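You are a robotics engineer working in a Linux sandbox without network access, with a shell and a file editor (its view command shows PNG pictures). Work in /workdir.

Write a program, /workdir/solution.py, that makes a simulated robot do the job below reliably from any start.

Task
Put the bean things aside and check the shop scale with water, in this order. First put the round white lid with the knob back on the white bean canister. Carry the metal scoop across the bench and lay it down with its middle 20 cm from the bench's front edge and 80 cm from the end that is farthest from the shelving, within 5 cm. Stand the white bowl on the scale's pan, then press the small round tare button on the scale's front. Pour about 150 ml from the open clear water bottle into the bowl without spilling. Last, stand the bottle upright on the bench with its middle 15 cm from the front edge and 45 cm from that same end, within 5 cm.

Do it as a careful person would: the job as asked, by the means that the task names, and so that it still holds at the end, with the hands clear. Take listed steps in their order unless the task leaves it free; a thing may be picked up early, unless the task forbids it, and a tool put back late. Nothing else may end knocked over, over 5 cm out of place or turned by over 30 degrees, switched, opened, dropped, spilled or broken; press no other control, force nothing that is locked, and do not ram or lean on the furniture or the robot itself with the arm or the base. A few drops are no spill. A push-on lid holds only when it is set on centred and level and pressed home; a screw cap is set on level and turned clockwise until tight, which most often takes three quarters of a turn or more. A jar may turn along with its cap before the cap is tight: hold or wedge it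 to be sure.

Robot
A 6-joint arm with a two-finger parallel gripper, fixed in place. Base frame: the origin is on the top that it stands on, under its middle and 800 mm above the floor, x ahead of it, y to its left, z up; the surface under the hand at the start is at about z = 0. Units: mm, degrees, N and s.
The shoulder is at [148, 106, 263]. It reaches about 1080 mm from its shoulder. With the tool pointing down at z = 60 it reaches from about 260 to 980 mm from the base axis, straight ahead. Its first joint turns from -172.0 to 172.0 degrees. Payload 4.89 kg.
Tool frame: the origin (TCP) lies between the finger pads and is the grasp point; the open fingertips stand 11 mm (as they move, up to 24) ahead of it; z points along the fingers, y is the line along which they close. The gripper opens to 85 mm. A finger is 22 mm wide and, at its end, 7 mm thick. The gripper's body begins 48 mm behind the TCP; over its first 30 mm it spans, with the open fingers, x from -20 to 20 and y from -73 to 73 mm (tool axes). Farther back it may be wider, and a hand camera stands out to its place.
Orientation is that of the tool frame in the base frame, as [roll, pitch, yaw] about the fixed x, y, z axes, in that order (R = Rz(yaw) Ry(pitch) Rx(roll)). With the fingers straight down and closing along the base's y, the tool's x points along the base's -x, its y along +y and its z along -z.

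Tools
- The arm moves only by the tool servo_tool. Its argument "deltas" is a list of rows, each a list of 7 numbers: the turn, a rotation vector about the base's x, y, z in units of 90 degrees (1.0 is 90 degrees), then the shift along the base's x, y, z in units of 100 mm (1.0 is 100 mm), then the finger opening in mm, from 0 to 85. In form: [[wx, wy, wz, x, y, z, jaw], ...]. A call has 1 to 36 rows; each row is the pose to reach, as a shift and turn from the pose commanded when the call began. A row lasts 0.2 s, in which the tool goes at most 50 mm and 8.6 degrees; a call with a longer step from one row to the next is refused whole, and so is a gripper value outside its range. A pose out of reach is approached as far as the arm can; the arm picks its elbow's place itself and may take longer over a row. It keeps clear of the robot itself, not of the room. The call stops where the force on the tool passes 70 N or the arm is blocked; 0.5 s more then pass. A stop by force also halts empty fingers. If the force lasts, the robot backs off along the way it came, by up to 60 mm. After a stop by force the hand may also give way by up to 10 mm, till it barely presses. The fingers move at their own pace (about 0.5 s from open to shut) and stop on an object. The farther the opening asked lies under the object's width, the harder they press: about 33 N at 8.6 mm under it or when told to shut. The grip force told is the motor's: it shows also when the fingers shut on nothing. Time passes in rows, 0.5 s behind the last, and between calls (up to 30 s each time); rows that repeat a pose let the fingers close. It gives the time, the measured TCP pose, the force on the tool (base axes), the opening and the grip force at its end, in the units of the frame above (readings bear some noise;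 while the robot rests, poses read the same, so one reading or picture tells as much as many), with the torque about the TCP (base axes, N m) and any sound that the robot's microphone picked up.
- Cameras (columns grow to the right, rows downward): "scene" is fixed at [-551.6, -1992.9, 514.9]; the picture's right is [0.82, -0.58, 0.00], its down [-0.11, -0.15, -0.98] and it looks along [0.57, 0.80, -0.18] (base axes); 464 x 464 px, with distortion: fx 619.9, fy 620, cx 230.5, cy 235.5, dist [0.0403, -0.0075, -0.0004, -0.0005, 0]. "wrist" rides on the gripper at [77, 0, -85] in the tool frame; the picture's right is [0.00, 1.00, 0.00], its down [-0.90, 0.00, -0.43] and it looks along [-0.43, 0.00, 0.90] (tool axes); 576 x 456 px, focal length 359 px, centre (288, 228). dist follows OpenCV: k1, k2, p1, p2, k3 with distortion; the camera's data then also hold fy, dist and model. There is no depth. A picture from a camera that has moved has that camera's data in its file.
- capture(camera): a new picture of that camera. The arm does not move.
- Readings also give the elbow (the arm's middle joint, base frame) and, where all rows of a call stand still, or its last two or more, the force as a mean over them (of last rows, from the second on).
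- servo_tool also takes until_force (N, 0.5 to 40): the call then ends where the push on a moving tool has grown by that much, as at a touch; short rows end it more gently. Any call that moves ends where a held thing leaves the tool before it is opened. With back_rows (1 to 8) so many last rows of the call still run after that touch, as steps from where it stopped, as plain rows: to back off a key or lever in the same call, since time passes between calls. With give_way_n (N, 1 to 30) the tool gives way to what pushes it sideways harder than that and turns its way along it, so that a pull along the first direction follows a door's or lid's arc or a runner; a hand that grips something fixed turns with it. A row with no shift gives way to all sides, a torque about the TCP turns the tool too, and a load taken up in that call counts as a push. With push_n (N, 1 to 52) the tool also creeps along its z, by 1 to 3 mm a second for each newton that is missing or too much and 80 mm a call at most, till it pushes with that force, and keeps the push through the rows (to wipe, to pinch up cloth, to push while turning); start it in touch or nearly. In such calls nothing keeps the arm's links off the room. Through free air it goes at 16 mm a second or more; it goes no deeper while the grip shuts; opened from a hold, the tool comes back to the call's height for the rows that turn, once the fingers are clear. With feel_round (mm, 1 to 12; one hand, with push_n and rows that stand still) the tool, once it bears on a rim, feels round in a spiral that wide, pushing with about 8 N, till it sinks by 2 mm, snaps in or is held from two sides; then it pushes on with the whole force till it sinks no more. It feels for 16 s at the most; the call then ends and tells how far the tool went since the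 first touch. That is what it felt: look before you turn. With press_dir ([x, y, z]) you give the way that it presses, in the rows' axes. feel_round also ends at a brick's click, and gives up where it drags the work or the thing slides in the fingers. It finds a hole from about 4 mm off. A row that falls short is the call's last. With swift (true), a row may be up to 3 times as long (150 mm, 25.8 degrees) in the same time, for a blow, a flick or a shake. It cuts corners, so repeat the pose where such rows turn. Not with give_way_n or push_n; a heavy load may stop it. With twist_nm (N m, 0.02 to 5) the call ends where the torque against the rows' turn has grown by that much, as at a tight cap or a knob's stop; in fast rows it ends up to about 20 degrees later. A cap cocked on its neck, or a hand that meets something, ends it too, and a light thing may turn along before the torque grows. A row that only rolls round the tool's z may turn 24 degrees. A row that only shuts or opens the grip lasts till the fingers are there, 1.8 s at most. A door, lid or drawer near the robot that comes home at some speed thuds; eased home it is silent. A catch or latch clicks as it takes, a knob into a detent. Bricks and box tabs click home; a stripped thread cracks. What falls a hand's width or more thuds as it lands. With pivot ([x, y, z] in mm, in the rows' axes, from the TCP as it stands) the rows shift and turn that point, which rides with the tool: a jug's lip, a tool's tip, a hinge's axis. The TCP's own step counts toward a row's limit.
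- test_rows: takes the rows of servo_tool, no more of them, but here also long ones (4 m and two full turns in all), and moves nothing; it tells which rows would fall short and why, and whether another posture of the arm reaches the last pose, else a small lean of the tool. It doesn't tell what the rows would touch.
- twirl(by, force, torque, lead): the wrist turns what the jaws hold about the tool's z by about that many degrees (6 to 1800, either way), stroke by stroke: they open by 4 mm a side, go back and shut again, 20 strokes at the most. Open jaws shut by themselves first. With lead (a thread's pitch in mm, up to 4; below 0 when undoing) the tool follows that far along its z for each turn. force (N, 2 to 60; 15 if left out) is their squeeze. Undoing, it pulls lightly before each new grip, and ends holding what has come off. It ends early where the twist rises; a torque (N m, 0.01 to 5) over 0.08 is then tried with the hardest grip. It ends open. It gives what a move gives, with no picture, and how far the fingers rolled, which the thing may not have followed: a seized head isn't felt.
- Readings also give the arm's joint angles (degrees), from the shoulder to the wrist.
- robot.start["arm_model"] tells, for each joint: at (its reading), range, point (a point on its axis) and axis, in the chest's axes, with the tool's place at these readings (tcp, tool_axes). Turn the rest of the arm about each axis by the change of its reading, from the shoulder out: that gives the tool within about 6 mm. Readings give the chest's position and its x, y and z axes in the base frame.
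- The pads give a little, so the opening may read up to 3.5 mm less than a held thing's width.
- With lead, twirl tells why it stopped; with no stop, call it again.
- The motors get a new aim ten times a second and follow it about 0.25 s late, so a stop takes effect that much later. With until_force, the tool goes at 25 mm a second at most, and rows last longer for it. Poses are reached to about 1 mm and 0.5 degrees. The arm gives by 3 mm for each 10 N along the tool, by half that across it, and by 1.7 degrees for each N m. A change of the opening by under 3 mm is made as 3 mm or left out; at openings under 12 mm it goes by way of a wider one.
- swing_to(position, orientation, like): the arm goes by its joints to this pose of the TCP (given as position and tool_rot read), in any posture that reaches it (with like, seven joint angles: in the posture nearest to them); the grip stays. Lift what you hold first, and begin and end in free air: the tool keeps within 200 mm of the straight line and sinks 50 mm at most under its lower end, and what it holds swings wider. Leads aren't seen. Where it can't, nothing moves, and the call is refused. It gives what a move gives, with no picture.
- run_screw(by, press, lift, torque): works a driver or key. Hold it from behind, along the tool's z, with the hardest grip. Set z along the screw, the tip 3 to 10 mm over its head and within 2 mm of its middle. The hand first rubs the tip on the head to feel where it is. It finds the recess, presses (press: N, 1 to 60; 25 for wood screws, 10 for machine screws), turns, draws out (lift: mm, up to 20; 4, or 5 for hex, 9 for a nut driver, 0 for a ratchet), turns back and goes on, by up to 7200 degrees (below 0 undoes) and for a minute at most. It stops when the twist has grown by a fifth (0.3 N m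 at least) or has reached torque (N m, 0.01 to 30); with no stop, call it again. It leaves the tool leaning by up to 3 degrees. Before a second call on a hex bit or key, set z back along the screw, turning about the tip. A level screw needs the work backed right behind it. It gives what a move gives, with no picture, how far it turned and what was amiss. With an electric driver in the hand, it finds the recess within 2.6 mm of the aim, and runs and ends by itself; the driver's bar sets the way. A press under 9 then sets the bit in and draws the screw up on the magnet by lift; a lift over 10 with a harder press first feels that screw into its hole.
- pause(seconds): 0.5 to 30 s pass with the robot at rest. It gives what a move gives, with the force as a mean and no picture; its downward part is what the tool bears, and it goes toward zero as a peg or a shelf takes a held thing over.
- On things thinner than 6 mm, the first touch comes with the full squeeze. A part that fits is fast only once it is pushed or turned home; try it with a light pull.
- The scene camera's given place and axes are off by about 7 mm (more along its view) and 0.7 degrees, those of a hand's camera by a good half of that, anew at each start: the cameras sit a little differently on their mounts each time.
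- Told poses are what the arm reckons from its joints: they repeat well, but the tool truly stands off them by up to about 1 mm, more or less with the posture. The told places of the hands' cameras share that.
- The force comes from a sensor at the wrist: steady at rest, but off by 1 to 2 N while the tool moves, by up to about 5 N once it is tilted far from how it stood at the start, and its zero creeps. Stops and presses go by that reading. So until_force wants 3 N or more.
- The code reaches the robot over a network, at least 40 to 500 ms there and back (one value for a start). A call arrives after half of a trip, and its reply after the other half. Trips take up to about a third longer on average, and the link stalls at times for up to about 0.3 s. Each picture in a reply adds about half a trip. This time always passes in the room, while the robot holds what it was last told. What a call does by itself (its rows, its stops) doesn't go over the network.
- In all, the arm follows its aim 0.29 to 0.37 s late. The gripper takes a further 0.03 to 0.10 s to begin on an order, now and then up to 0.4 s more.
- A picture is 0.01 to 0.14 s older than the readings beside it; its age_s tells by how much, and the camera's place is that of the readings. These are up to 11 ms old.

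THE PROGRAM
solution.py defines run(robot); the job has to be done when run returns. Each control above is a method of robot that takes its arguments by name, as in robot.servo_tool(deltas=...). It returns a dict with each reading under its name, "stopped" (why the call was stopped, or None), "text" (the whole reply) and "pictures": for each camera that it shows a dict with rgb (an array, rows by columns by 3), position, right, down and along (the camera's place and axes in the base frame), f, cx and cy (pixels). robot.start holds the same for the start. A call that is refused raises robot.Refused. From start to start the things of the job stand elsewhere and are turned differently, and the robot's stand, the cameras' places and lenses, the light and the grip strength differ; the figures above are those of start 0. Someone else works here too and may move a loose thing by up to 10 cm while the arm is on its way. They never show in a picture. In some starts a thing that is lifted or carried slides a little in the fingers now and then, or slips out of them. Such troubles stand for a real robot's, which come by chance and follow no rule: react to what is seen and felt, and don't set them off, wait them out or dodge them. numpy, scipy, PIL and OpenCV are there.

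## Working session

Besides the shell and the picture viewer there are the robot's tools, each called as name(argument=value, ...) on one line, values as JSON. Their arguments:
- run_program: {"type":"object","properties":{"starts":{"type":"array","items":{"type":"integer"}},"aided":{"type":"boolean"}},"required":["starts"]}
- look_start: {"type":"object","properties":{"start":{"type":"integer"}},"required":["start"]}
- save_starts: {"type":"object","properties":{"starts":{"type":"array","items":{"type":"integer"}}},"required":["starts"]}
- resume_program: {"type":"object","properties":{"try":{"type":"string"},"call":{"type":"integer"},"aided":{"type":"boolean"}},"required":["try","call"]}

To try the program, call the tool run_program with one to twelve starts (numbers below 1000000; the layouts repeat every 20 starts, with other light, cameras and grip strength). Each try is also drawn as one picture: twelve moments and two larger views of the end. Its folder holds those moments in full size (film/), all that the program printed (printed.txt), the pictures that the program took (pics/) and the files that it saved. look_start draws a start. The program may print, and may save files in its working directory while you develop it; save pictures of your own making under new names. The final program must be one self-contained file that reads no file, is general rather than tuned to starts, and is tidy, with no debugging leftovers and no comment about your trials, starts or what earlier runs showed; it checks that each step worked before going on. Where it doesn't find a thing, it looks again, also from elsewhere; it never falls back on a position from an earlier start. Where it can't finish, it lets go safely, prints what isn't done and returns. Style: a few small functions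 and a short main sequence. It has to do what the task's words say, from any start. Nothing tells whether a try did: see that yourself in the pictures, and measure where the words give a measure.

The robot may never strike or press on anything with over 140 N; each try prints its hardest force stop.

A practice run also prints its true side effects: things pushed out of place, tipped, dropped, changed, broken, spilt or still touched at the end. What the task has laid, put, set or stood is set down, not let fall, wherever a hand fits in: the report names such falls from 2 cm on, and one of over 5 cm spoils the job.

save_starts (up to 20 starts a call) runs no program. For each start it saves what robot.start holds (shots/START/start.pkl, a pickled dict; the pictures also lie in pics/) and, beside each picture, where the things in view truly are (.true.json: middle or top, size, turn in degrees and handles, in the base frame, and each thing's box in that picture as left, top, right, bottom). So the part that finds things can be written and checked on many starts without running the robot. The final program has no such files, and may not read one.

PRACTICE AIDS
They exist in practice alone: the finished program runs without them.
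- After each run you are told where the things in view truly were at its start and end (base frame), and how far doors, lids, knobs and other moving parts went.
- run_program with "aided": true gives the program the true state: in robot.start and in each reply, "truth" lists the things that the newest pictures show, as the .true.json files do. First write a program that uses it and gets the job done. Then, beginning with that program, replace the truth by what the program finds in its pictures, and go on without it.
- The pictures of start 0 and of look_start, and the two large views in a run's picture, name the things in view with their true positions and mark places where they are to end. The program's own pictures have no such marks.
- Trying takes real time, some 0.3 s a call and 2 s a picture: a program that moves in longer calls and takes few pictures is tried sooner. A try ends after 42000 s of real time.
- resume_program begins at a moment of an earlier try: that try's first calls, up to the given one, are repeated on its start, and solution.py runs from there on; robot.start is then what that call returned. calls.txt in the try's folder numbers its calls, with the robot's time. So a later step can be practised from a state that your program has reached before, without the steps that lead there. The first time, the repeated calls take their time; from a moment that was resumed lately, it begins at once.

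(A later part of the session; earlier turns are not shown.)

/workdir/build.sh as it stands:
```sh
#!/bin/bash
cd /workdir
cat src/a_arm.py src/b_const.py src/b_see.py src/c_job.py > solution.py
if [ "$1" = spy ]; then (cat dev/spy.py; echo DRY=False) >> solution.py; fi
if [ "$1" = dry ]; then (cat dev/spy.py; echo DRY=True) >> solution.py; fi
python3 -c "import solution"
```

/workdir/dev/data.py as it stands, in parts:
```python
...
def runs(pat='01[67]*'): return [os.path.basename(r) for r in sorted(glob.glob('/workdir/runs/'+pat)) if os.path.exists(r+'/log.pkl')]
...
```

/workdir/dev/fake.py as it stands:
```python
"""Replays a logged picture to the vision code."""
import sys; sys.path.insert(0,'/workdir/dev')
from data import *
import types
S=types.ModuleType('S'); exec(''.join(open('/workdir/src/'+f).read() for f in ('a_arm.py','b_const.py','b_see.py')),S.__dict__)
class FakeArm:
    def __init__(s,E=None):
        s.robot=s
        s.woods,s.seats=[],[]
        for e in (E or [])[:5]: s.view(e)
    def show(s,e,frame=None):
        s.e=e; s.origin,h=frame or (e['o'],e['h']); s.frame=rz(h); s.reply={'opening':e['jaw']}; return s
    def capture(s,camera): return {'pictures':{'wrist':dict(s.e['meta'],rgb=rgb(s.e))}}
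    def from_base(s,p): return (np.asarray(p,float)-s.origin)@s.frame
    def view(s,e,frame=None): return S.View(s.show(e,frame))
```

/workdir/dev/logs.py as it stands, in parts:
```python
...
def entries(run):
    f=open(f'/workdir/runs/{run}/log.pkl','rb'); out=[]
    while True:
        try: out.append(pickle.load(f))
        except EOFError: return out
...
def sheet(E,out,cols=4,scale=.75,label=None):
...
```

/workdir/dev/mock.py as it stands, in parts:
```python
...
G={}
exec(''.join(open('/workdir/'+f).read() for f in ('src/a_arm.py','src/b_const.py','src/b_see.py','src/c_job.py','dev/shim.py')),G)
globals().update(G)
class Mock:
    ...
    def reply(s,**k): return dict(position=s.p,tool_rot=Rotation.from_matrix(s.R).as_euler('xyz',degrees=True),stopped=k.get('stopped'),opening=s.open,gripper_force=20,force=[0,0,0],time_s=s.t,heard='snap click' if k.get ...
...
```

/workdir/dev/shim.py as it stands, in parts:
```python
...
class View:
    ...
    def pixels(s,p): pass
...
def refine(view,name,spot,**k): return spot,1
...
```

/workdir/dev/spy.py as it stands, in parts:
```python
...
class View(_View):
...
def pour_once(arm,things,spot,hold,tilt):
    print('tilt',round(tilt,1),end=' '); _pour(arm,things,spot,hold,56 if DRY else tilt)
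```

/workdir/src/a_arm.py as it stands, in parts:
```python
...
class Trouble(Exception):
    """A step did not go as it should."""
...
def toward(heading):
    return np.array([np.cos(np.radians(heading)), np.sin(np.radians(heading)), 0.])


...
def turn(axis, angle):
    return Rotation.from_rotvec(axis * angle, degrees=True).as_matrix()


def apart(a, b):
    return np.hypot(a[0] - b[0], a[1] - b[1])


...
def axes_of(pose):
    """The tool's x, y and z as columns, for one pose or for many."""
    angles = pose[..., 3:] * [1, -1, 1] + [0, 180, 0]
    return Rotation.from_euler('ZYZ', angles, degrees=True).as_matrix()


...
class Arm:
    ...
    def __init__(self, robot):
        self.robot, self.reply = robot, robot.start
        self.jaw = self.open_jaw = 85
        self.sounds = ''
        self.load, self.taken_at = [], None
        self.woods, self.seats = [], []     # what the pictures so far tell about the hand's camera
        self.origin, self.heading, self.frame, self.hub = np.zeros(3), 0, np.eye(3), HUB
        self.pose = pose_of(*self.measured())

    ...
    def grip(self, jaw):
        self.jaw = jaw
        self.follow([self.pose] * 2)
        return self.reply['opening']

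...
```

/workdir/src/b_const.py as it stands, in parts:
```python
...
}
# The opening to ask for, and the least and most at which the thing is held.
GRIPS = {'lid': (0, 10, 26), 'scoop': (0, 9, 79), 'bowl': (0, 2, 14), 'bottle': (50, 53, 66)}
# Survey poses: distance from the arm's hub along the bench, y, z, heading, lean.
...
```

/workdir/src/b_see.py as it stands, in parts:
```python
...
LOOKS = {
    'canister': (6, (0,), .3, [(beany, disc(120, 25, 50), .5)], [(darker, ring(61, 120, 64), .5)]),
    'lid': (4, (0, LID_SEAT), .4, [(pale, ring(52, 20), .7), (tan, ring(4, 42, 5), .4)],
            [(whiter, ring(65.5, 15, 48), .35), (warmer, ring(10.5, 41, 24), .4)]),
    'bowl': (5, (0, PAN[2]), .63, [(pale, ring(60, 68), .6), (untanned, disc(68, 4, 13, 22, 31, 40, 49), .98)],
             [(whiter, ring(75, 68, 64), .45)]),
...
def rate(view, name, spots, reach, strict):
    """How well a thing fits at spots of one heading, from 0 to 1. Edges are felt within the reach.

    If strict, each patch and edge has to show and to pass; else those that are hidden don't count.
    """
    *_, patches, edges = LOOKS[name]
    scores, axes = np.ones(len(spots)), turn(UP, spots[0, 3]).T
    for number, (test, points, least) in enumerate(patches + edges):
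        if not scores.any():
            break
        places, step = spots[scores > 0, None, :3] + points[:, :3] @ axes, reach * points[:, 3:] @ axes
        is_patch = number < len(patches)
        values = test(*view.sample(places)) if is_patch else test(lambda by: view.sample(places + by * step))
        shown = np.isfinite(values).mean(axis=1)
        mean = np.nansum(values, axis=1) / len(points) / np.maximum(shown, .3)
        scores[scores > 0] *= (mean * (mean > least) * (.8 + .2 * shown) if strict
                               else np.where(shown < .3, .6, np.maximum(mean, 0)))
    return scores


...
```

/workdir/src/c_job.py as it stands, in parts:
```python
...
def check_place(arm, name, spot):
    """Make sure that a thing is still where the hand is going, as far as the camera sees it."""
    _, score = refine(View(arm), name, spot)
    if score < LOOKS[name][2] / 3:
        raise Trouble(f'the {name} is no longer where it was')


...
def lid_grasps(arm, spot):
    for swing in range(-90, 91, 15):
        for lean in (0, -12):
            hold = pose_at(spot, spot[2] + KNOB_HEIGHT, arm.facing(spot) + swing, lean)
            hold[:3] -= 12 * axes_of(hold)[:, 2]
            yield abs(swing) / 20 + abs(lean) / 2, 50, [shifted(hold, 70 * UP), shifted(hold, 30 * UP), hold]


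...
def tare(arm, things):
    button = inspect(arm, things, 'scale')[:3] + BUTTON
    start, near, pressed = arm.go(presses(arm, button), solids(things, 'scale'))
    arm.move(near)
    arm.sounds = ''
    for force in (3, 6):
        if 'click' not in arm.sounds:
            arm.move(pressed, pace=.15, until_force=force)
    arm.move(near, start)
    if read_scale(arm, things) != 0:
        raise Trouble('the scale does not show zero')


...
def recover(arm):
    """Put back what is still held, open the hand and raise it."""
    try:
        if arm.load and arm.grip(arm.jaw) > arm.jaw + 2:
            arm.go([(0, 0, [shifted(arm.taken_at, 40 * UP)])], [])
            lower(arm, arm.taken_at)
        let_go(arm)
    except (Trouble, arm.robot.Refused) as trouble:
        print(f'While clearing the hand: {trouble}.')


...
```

```bash
cd /workdir
cat > dev/t_check.py <<'E'
import sys; sys.path.insert(0,'/workdir/dev')
from fake import *
name=sys.argv[1]; pics=[];lab=[]
for r in runs(sys.argv[2] if len(sys.argv)>2 else '018*'):
    E=entries(r)
    for e in E: e['o'],e['h']=e['origin'],e['heading']
    A=FakeArm(E)
    for e in E:
        if not e['tag'].startswith('glance:'+name+'<check_place'): continue
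        v=A.view(e); spot,sc=S.refine(v,name,e['spot'])
        *_,P,Ed=S.LOOKS[name]; comp=[]
        keep=S.LOOKS[name]
        for k,t in enumerate(P+Ed):
            S.LOOKS[name]=keep[:3]+(([t],[]) if k<len(P) else ([],[t]))
            comp.append(round(float(S.rate(v,name,spot[None],1.5,False)[0]),2))
        S.LOOKS[name]=keep
        off=[S.refine(v,name,e['spot']+np.r_[d*S.toward(a),0])[1] for d in (20,35,60) for a in range(0,360,45)]
        print(r[-3:],round(e['pose'][2]),round(sc,2),comp,np.round(spot-e['spot'],1),'off',np.round(np.max(np.reshape(off,(3,8)),1),2))
        im=rgb(e).copy()
        for t in P+Ed:
            for p in v.pixels(spot[:3]+t[1][:,:3]@S.turn(S.UP,spot[3]).T): cv2.circle(im,tuple(int(x) for x in p),2,(255,0,0),-1)
        pics.append(im); lab.append(f'{r[-3:]} {sc:.2f}')
sheet(pics[:24],'/tmp/s.png',6,.55,lab)
E
python3 dev/t_check.py lid; python3 dev/t_check.py bowl; python3 dev/t_check.py scoop
```

```text
221 121 0.98 [1.0, 1.0, 0.98, 1.0] [0.5 1.5 0.  0. ] off [0.05 0.02 0.04]
221 81 0.97 [1.0, 1.0, 0.97, 1.0] [1.  1.5 0.  0. ] off [0.03 0.03 0.04]
221 51 0.9 [1.0, 0.97, 0.92, 1.0] [0.5 2.  0.  0. ] off [0.06 0.05 0.22]
226 121 0.98 [1.0, 1.0, 0.98, 1.0] [0.5 0.  0.  0. ] off [0.08 0.02 0.03]
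226 81 0.96 [1.0, 1.0, 0.96, 1.0] [0.5 0.  0.  0. ] off [0.06 0.04 0.03]
226 51 0.9 [1.0, 0.97, 0.92, 1.0] [ 0.5 -0.5  0.   0. ] off [0.06 0.04 0.16]
226 121 0.98 [1.0, 1.0, 0.98, 1.0] [ 1.  -0.5  0.   0. ] off [0.09 0.02 0.03]
226 81 0.96 [1.0, 1.0, 0.96, 1.0] [ 1.  -0.5  0.   0. ] off [0.07 0.04 0.03]
226 51 0.86 [1.0, 0.94, 0.92, 1.0] [ 0.5 -0.5  0.   0. ] off [0.05 0.05 0.16]
227 121 0.99 [1.0, 1.0, 0.99, 1.0] [2. 0. 0. 0.] off [0.13 0.   0.02]
227 81 0.98 [1.0, 1.0, 0.99, 0.99] [2.5 0.  0.  0. ] off [0.13 0.02 0.02]
227 51 0.38 [1.0, 0.42, 0.93, 0.97] [2. 0. 0. 0.] off [0.04 0.03 0.03]
229 121 0.99 [1.0, 1.0, 0.99, 1.0] [0.5 1.  0.  0. ] off [0.08 0.02 0.03]
229 81 0.98 [1.0, 1.0, 0.98, 1.0] [1. 1. 0. 0.] off [0.05 0.03 0.03]
229 51 0.95 [1.0, 1.0, 0.95, 1.0] [0.5 1.  0.  0. ] off [0.05 0.04 0.16]
232 121 0.99 [1.0, 1.0, 0.99, 1.0] [2.  0.5 0.  0. ] off [0.11 0.   0.02]
232 81 0.98 [1.0, 1.0, 0.98, 0.99] [2.  0.5 0.  0. ] off [0.11 0.02 0.03]
232 51 0.26 [1.0, 0.29, 0.92, 0.96] [2.  0.5 0.  0. ] off [0.04 0.03 0.03]
235 121 0.98 [1.0, 1.0, 0.98, 1.0] [ 1.5 -1.   0.   0. ] off [0.15 0.   0.02]
235 81 0.94 [1.0, 1.0, 0.95, 0.99] [ 1.  -1.5  0.   0. ] off [0.11 0.02 0.01]
235 51 0.62 [1.0, 0.78, 0.97, 0.83] [ 2.  -1.5  0.   0. ] off [0.09 0.04 0.03]
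221 156 0.99 [1.0, 1.0, 0.99] [-1.  0.  0.  0.] off [0.24 0.13 0.11]
221 106 0.92 [1.0, 1.0, 0.92] [-0.5  0.5  0.   0. ] off [0.3  0.3  0.45]
221 72 0.86 [1.0, 1.0, 0.86] [-0.5  1.   0.   0. ] off [0.6 0.6 0.6]
226 156 1.0 [1.0, 1.0, 1.0] [0. 0. 0. 0.] off [0.28 0.16 0.12]
226 106 0.96 [1.0, 1.0, 0.96] [-0.5 -1.   0.   0. ] off [0.28 0.2  0.16]
226 72 0.89 [1.0, 1.0, 0.9] [0. 0. 0. 0.] off [0.6 0.6 0.6]
227 156 0.99 [1.0, 1.0, 0.99] [ 0.5 -0.5  0.   0. ] off [0.36 0.24 0.24]
227 106 0.92 [1.0, 1.0, 0.92] [ 1.  -0.5  0.   0. ] off [0.41 0.27 0.18]
227 72 0.88 [1.0, 1.0, 0.88] [ 3.5 -2.   0.   0. ] off [0.6 0.6 0.6]
229 156 0.99 [1.0, 1.0, 0.99] [-1.  0.  0.  0.] off [0.25 0.15 0.13]
229 106 0.91 [1.0, 1.0, 0.91] [-0.5  0.5  0.   0. ] off [0.32 0.27 0.59]
229 72 0.85 [1.0, 1.0, 0.85] [-0.5  0.5  0.   0. ] off [0.6 0.6 0.6]
232 156 1.0 [1.0, 1.0, 1.0] [0.5 0.  0.  0. ] off [0.29 0.16 0.13]
232 106 0.93 [1.0, 1.0, 0.93] [1.5 0.  0.  0. ] off [0.4  0.2  0.54]
232 72 0.88 [1.0, 1.0, 0.88] [1.5 0.5 0.  0. ] off [0.6 0.6 0.6]
235 156 0.99 [1.0, 1.0, 0.99] [-0.5 -1.5  0.   0. ] off [0.29 0.11 0.13]
235 106 0.02 [0.22, 0.95, 0.11] [-1.5  5.5  0.   0. ] off [0.05 0.08 0.3 ]
235 156 0.99 [1.0, 1.0, 0.99] [-0.5 -1.5  0.   0. ] off [0.44 0.22 0.22]
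235 106 0.95 [1.0, 1.0, 0.95] [-1. -1.  0.  0.] off [0.42 0.22 0.14]
235 72 0.9 [1.0, 1.0, 0.9] [-0.5 -1.5  0.   0. ] off [0.69 0.6  0.6 ]
221 117 0.43 [1.0, 1.0, 0.69, 0.62] [ 1.  -0.5  0.   0.5] off [0.27 0.16 0.01]
221 70 0.38 [1.0, 1.0, 0.66, 0.57] [0.5 0.  0.  0.5] off [0.24 0.13 0.01]
221 32 0.15 [0.99, 1.0, 0.35, 0.42] [-1.   1.   0.  -0.5] off [0.21 0.07 0.03]
221 117 0.47 [1.0, 1.0, 0.73, 0.65] [-1.  -1.5  0.   1. ] off [0.34 0.18 0.12]
221 70 0.44 [1.0, 1.0, 0.71, 0.62] [-2.  -1.   0.   0.5] off [0.28 0.17 0.11]
221 32 0.51 [1.0, 1.0, 0.9, 0.57] [-1.   2.5  0.  -2. ] off [0.4  0.34 0.23]
226 110 0.44 [1.0, 1.0, 0.69, 0.64] [-0.5  1.   0.  -1. ] off [0.29 0.12 0.01]
226 67 0.32 [1.0, 1.0, 0.58, 0.55] [-0.5  2.   0.  -1.5] off [0.24 0.11 0.06]
226 32 0.09 [0.99, 1.0, 0.28, 0.3] [ 0.   1.5  0.  -2. ] off [0.08 0.06 0.03]
227 121 0.42 [1.0, 1.0, 0.66, 0.64] [ 4.  -2.5  0.   3. ] off [0.34 0.23 0.07]
227 71 0.37 [1.0, 1.0, 0.66, 0.57] [ 2.5 -3.   0.   0. ] off [0.31 0.22 0.09]
227 32 0.43 [1.0, 1.0, 0.71, 0.61] [ 2.5 -3.   0.   1. ] off [0.31 0.16 0.22]
229 117 0.45 [1.0, 1.0, 0.67, 0.67] [ 0.5  1.5  0.  -0.5] off [0.33 0.18 0.04]
229 70 0.39 [1.0, 1.0, 0.61, 0.64] [ 1.5  1.5  0.  -1. ] off [0.29 0.16 0.04]
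229 32 0.18 [0.93, 1.0, 0.36, 0.53] [ 6.5 -2.   0.  -1.5] off [0.21 0.1  0.08]
232 122 0.37 [1.0, 1.0, 0.44, 0.83] [ 3.5 -3.   0.  -1.5] off [0.27 0.07 0.02]
232 72 0.44 [1.0, 1.0, 0.6, 0.74] [ 0.5 -2.   0.  -0.5] off [0.4  0.28 0.36]
232 32 0.53 [1.0, 1.0, 0.6, 0.88] [ 4.5 -2.5  0.  -1. ] off [0.52 0.39 0.22]
235 121 0.37 [0.96, 1.0, 0.45, 0.85] [ 1.  -2.5  0.  -1. ] off [0.29 0.06 0.01]
235 71 0.18 [0.88, 1.0, 0.31, 0.65] [-0.5  2.   0.   3. ] off [0.17 0.07 0.02]
235 32 0.53 [1.0, 1.0, 0.6, 0.88] [ 3. -3.  0. -1.] off [0.46 0.43 0.22]
```

View /tmp/s.png

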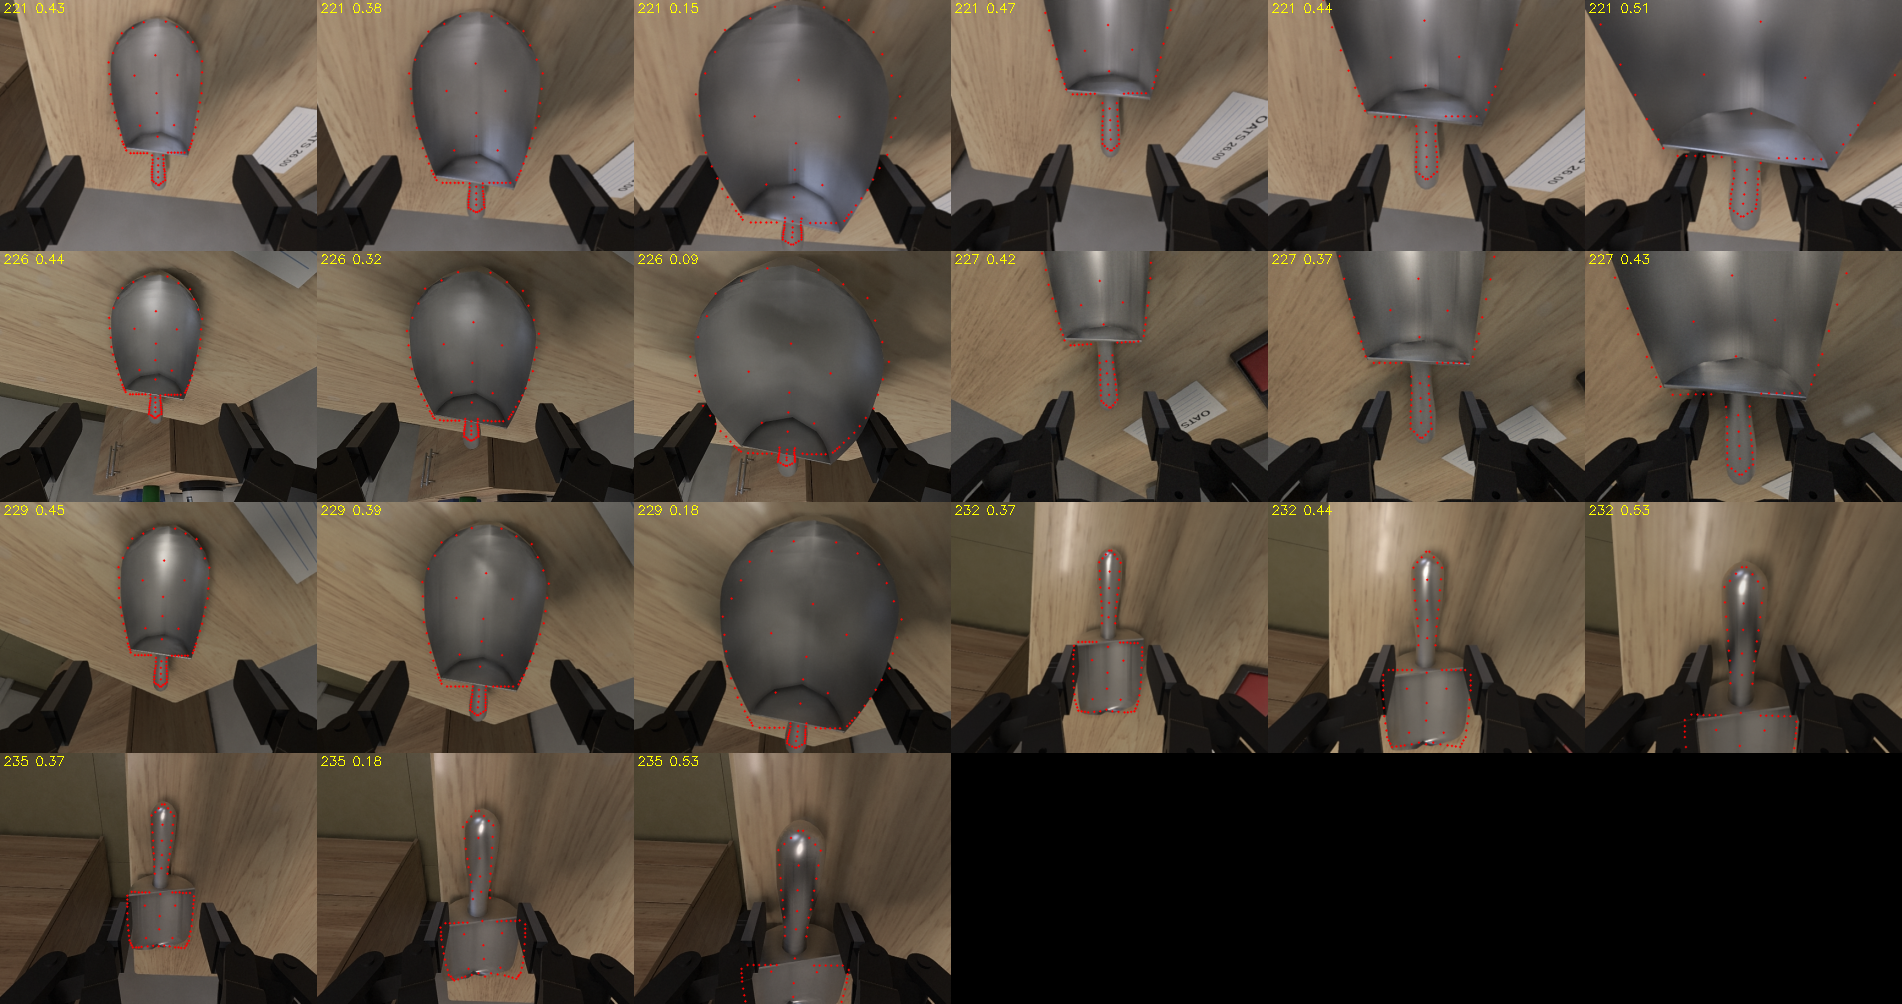

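```bash
cd /workdir; python3 - <<'E'
import re
p='src/b_see.py'; s=open(p).read()
s=s.replace('''    If strict, each patch and edge has to show and to pass; else those that are hidden don't count.
''','''    If strict, each patch and edge has to show and to pass; else it is mainly the edges in view that count.
''')
s=s.replace('''        scores[scores > 0] *= (mean * (mean > least) * (.8 + .2 * shown) if strict
                               else np.where(shown < .3, .6, np.maximum(mean, 0)))
''','''        lenient = np.where(shown < .3, .6, .9 + .1 * mean if is_patch else np.maximum(mean, .02))
        scores[scores > 0] *= mean * (mean > least) * (.8 + .2 * shown) if strict else lenient
''')
open(p,'w').write(s)
E
cat > dev/t_hand.py <<'E'
import sys; sys.path.insert(0,'/workdir/dev')
from fake import *
pics=[];lab=[]
for r in runs(sys.argv[1] if len(sys.argv)>1 else '018*'):
    E=entries(r)
    for e in E: e['o'],e['h']=e['origin'],e['heading']
    A=FakeArm(E)
    for e in E:
        if e['tag'].startswith('glance:lid<check_place'): hold=e
        if not e['tag'].startswith('aim_lid'): continue
        ax=S.axes_of(hold['pose']); rel=(hold['spot'][:3]-hold['pose'][:3])@ax
        rel0=(S.refine(A.view(hold),'lid',hold['spot'],rises=(-6,-3,0,3))[0][:3]-hold['spot'][:3])
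        ax2=S.axes_of(e['pose']); exp=np.r_[e['pose'][:3]+ax2@rel,0]
        v=A.view(e); spot,sc=S.refine(v,'lid',exp,rises=(-6,-3,0,3))
        print(r[-3:],round(sc,2),'at hold',np.round(rel0@S.turn(S.UP,hold['pose'][3]),1),'in hand',np.round((spot-exp)[:3]@S.turn(S.UP,e['pose'][3]),1))
        im=rgb(e).copy()
        for t in S.LOOKS['lid'][4]:
            for p in v.pixels(spot[:3]+t[1][:,:3]): cv2.circle(im,tuple(int(x) for x in p),1,(255,0,0),-1)
        pics.append(im); lab.append(f'{r[-3:]} {sc:.2f}')
sheet(pics[:12],'/tmp/s.png',3,1,lab)
E
python3 dev/t_hand.py; cp /tmp/s.png /tmp/s1.png; python3 dev/t_check.py lid | cut -c1-100;  python3 dev/t_check.py bowl | grep 235
```

```text
221 0.85 at hold [ 1.3  1.2 -0.8] in hand [-2.  -0.3 -0.8]
226 0.92 at hold [ 0.8 -0.7 -0.7] in hand [ 0.4 -1.1 -3. ]
227 0.8 at hold [ 2.8 -1.2 -1.5] in hand [ 2.   0.2 -0.8]
229 0.88 at hold [ 2.1  0.  -2.2] in hand [ 1.9 -0.5 -1.5]
232 0.71 at hold [ 3.1 -0.3 -2.2] in hand [ 3.8  0.3 -2.2]
235 0.74 at hold [ 1.2 -1.7 -0.8] in hand [-0.4  0.6  0. ]
221 121 0.98 [1.0, 1.0, 0.98, 1.0] [0.5 1.5 0.  0. ] off [0.07 0.03 0.06]
221 81 0.97 [1.0, 1.0, 0.97, 1.0] [1.  1.5 0.  0. ] off [0.05 0.04 0.08]
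221 51 0.92 [1.0, 1.0, 0.93, 1.0] [1. 2. 0. 0.] off [0.07 0.06 0.31]
226 121 0.98 [1.0, 1.0, 0.98, 1.0] [0.5 0.  0.  0. ] off [0.08 0.04 0.05]
226 81 0.96 [1.0, 1.0, 0.96, 1.0] [0.5 0.  0.  0. ] off [0.04 0.05 0.15]
226 51 0.92 [1.0, 1.0, 0.93, 1.0] [0.5 0.  0.  0. ] off [0.06 0.06 0.31]
226 121 0.98 [1.0, 1.0, 0.98, 1.0] [ 1.  -0.5  0.   0. ] off [0.09 0.03 0.06]
226 81 0.96 [1.0, 1.0, 0.96, 1.0] [ 1.  -0.5  0.   0. ] off [0.07 0.05 0.14]
226 51 0.92 [1.0, 0.99, 0.92, 1.0] [ 1.  -0.5  0.   0. ] off [0.06 0.06 0.31]
227 121 0.99 [1.0, 1.0, 0.99, 1.0] [2. 0. 0. 0.] off [0.13 0.   0.05]
227 81 0.98 [1.0, 1.0, 0.99, 0.99] [2.5 0.  0.  0. ] off [0.13 0.04 0.05]
227 51 0.88 [1.0, 0.93, 0.98, 0.96] [2.5 0.  0.  0. ] off [0.09 0.05 0.12]
229 121 0.99 [1.0, 1.0, 0.99, 1.0] [0.5 1.  0.  0. ] off [0.08 0.03 0.06]
229 81 0.98 [1.0, 1.0, 0.98, 1.0] [1. 1. 0. 0.] off [0.05 0.04 0.13]
229 51 0.95 [1.0, 1.0, 0.95, 1.0] [0.5 1.  0.  0. ] off [0.06 0.05 0.32]
232 121 0.99 [1.0, 1.0, 0.99, 1.0] [2.  0.5 0.  0. ] off [0.11 0.   0.05]
232 81 0.98 [1.0, 1.0, 0.98, 0.99] [2.  0.5 0.  0. ] off [0.11 0.04 0.05]
232 51 0.84 [1.0, 0.93, 0.97, 0.93] [2. 1. 0. 0.] off [0.11 0.05 0.1 ]
235 121 0.98 [1.0, 1.0, 0.98, 1.0] [ 1.5 -1.   0.   0. ] off [0.15 0.   0.03]
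235 81 0.94 [1.0, 1.0, 0.95, 0.99] [ 1.  -1.5  0.   0. ] off [0.11 0.04 0.04]
235 51 0.8 [1.0, 0.97, 0.96, 0.86] [ 1.5 -1.5  0.   0. ] off [0.11 0.06 0.05]
235 156 0.99 [1.0, 1.0, 0.99] [-0.5 -1.5  0.   0. ] off [0.29 0.13 0.19]
235 106 0.09 [0.92, 1.0, 0.1] [-1.  -5.5  0.   0. ] off [0.13 0.19 0.57]
235 156 0.99 [1.0, 1.0, 0.99] [-0.5 -1.5  0.   0. ] off [0.44 0.27 0.22]
235 106 0.95 [1.0, 1.0, 0.95] [-1. -1.  0.  0.] off [0.42 0.27 0.18]
235 72 0.9 [1.0, 1.0, 0.9] [-0.5 -1.5  0.   0. ] off [0.69 0.6  0.6 ]
```

View /tmp/s1.png

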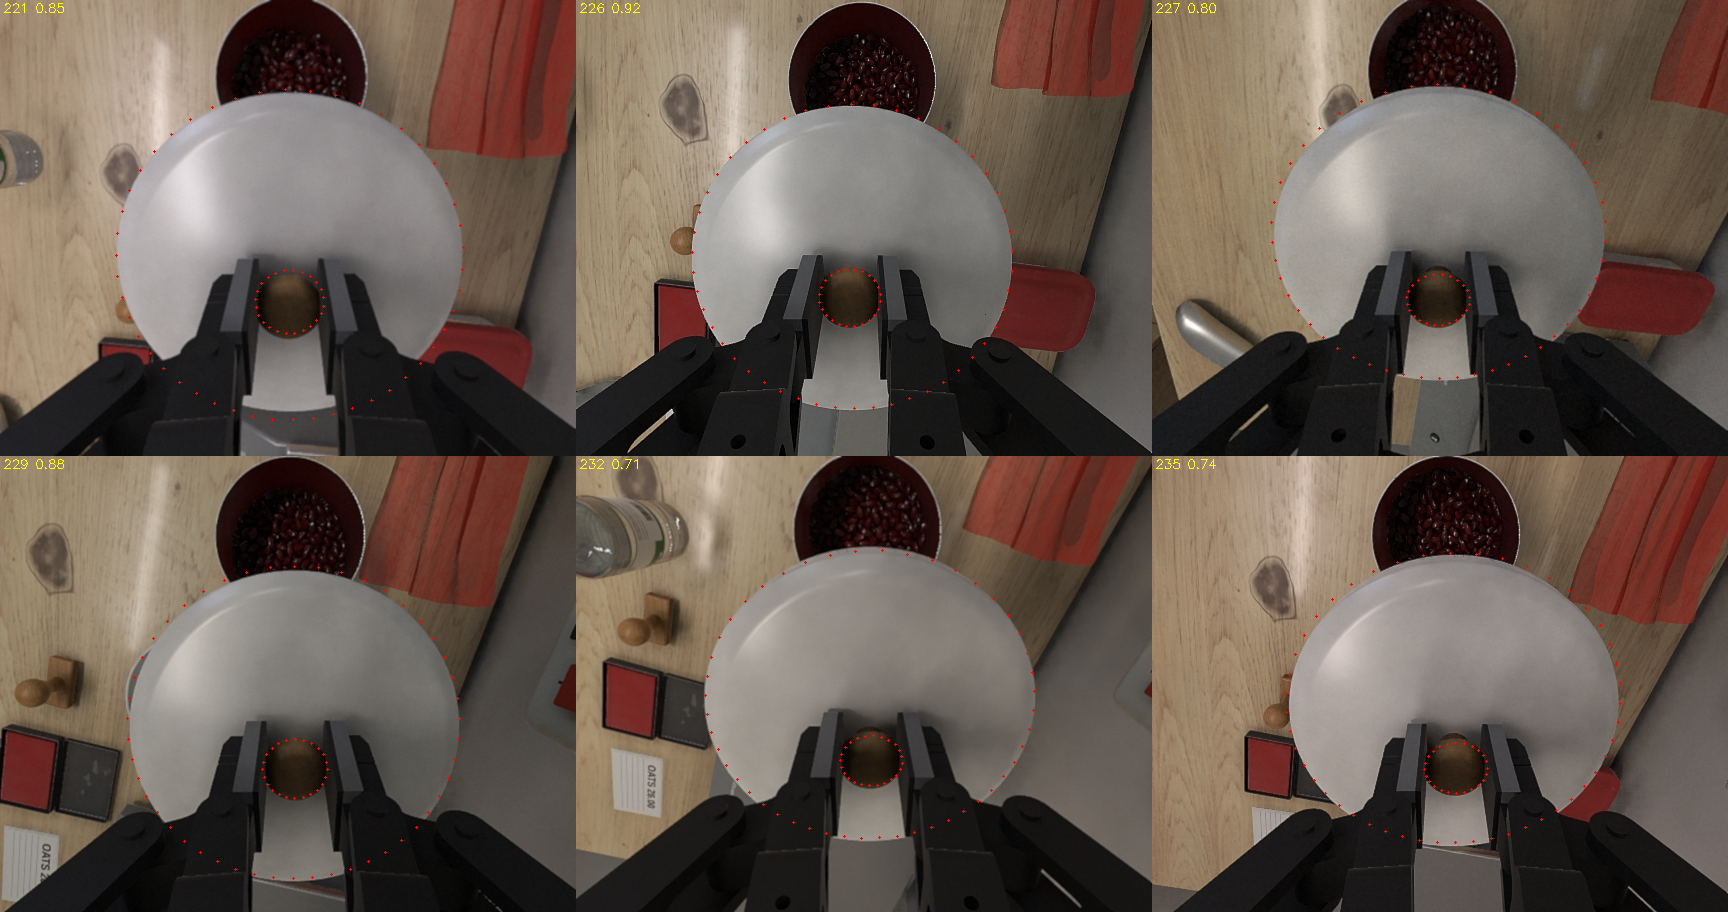

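```bash
cd /workdir; python3 - <<'E'
def sub(p,*pairs):
    s=open(p).read()
    for a,b in pairs:
        assert a in s,(p,a); s=s.replace(a,b)
    open(p,'w').write(s)
sub('src/b_const.py',("'bottle': (50, 53, 66)}","'bottle': (56, 57, 66)}"),
 ("# The opening to ask for, and the least and most at which the thing is held.","# The opening to ask for, and the least and most at which the thing is held. The thin bottle is held lightly."))
sub('src/a_arm.py',("        self.load, self.taken_at = [], None\n","        self.load, self.taken_at = [], None\n        self.doubted = (0, 0)               # the spot that last broke off a grasp\n"))
sub('src/c_job.py',
('''    """Make sure that a thing is still where the hand is going, as far as the camera sees it."""
    _, score = refine(View(arm), name, spot)
    if score < LOOKS[name][2] / 3:
        raise Trouble(f'the {name} is no longer where it was')
''','''    """Make sure that a thing is still where the hand is going. A spot that was found again is trusted."""
    if apart(spot, arm.doubted) > 8 and refine(View(arm), name, spot)[1] < LOOKS[name][2] / 2:
        arm.doubted = spot
        raise Trouble(f'the {name} seems to have moved')
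'''),
("hold[:3] -= 12 * axes_of(hold)[:, 2]","hold[:3] -= 15 * axes_of(hold)[:, 2]"),
("for force in (3, 6):","for force in (5, 8, 15):"),
("arm.grip(arm.jaw) > arm.jaw + 2","arm.grip(arm.jaw) > arm.jaw + 1"))
sub('dev/spy.py',("print('tilt',round(tilt,1),end=' ');","print('tilt',round(tilt,1),'jaw',arm.reply['opening'],arm.reply['gripper_force'],end=' ');"))
E
./build.sh spy; python3 dev/t_see.py lid,bowl,stamp,scale 2>&1 | tail -20; head -20 dev/t_see.py
```

```text
('bowl', 'inspect') 33 mean [-0.1 -0.7  0. ] sd [1.  1.2 0. ] max [2.8 2.6 0. ] score 0.74 0.77 0.90 fine 0.93 0.95 0.97
('bowl', 'near') 13 mean [-0.  -0.7  0. ] sd [0.9 1.3 0. ] max [1.8 2.6 0. ] score 0.87 0.89 0.92 fine 0.95 0.95 0.99
('bowl', 'survey') 65 mean [-0.1 -1.7  0. ] sd [2.5 2.1 0. ] max [7.  5.5 0. ] score 0.75 0.80 0.96 fine 0.75 0.91 0.96
('lid', 'inspect') 18 mean [-0.4 -0.1  0. ] sd [1.2 1.2 0. ] max [2.8 2.4 0. ] score 0.90 0.93 0.99 fine 0.92 0.94 0.98
('lid', 'near') 9 mean [-0.5 -0.2  0. ] sd [0.7 0.7 0. ] max [1.7 1.1 0. ] score 0.89 0.90 0.97 fine 0.97 0.97 0.99
('lid', 'survey') 48 mean [-0.4 -0.8  0. ] sd [2.2 1.7 0. ] max [5.  4.5 0. ] score 0.64 0.77 0.92 fine 0.58 0.77 0.83
('scale', 'inspect') 22 mean [-1.8  0.2  0. ] sd [1.4 1.2 0. ] max [3.7 2.4 0. ] score 0.49 0.56 0.64 fine 0.62 0.62 0.76
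('scale', 'survey') 44 mean [-1.8 -0.9  0. ] sd [3.1 1.6 0. ] max [6. 4. 0.] score 0.22 0.33 0.44 fine 0.32 0.35 0.49
('stamp', 'survey') 88 mean [-0.8 -1.8  0. ] sd [6.6 2.1 0. ] max [12.5  8.5  0. ] score 0.72 0.73 0.78 fine 0.97 0.98 0.98
{'lid': 0.1, 'bowl': 0.1, 'stamp': 0.3, 'scale': 0.1}
MISS 0 []
BAD 0
import sys,time; sys.path.insert(0,'/workdir/dev')
from fake import *
import collections
np.set_printoptions(precision=1,suppress=True,linewidth=200)
names=sys.argv[1].split(','); pat=sys.argv[2] if len(sys.argv)>2 else '01[67]*'
TOP=dict(canister=120,lid=30,bowl=68,scoop=20,bottle=196,stamp=60,scale=66)
R=collections.defaultdict(list); bad=[]; miss=[]; T=collections.defaultdict(list)
for r in runs(pat):
    E=load(r); a=FakeArm(E)
    for e in E[3:]:
        t=e['tag']
        for n in names:
            sv=t.startswith('survey') 
            if not (sv or t.startswith('glance:'+n)) or 'DEV' in t and n!='canister' or t.startswith('glance:scale<tare'): continue
            true=e['spots'].get(n); closed=e['spots']['lid'] is not None and e['spots']['lid'][2]>50
            if n=='canister' and closed: true=None
            v=a.view(e)
            if 'DEV' in t: v.hide(v.pixels(e['pose'][:3]+S.ring(72,-36,24)[:,:3]+12*S.axes_of(e['pose'])[:,2]*[1,1,0]))
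            t0=time.time(); spot,score=S.find(v,n,None if sv or true is None else true+[7.3,-5.1,0,0]); T[n].append(time.time()-t0)
            vis=true is not None and np.isfinite(v.sample((true[:3]+S.ring(10 if n in('bottle','stamp','scale') else 45,TOP[n])[:,:3])[None])).all()
```

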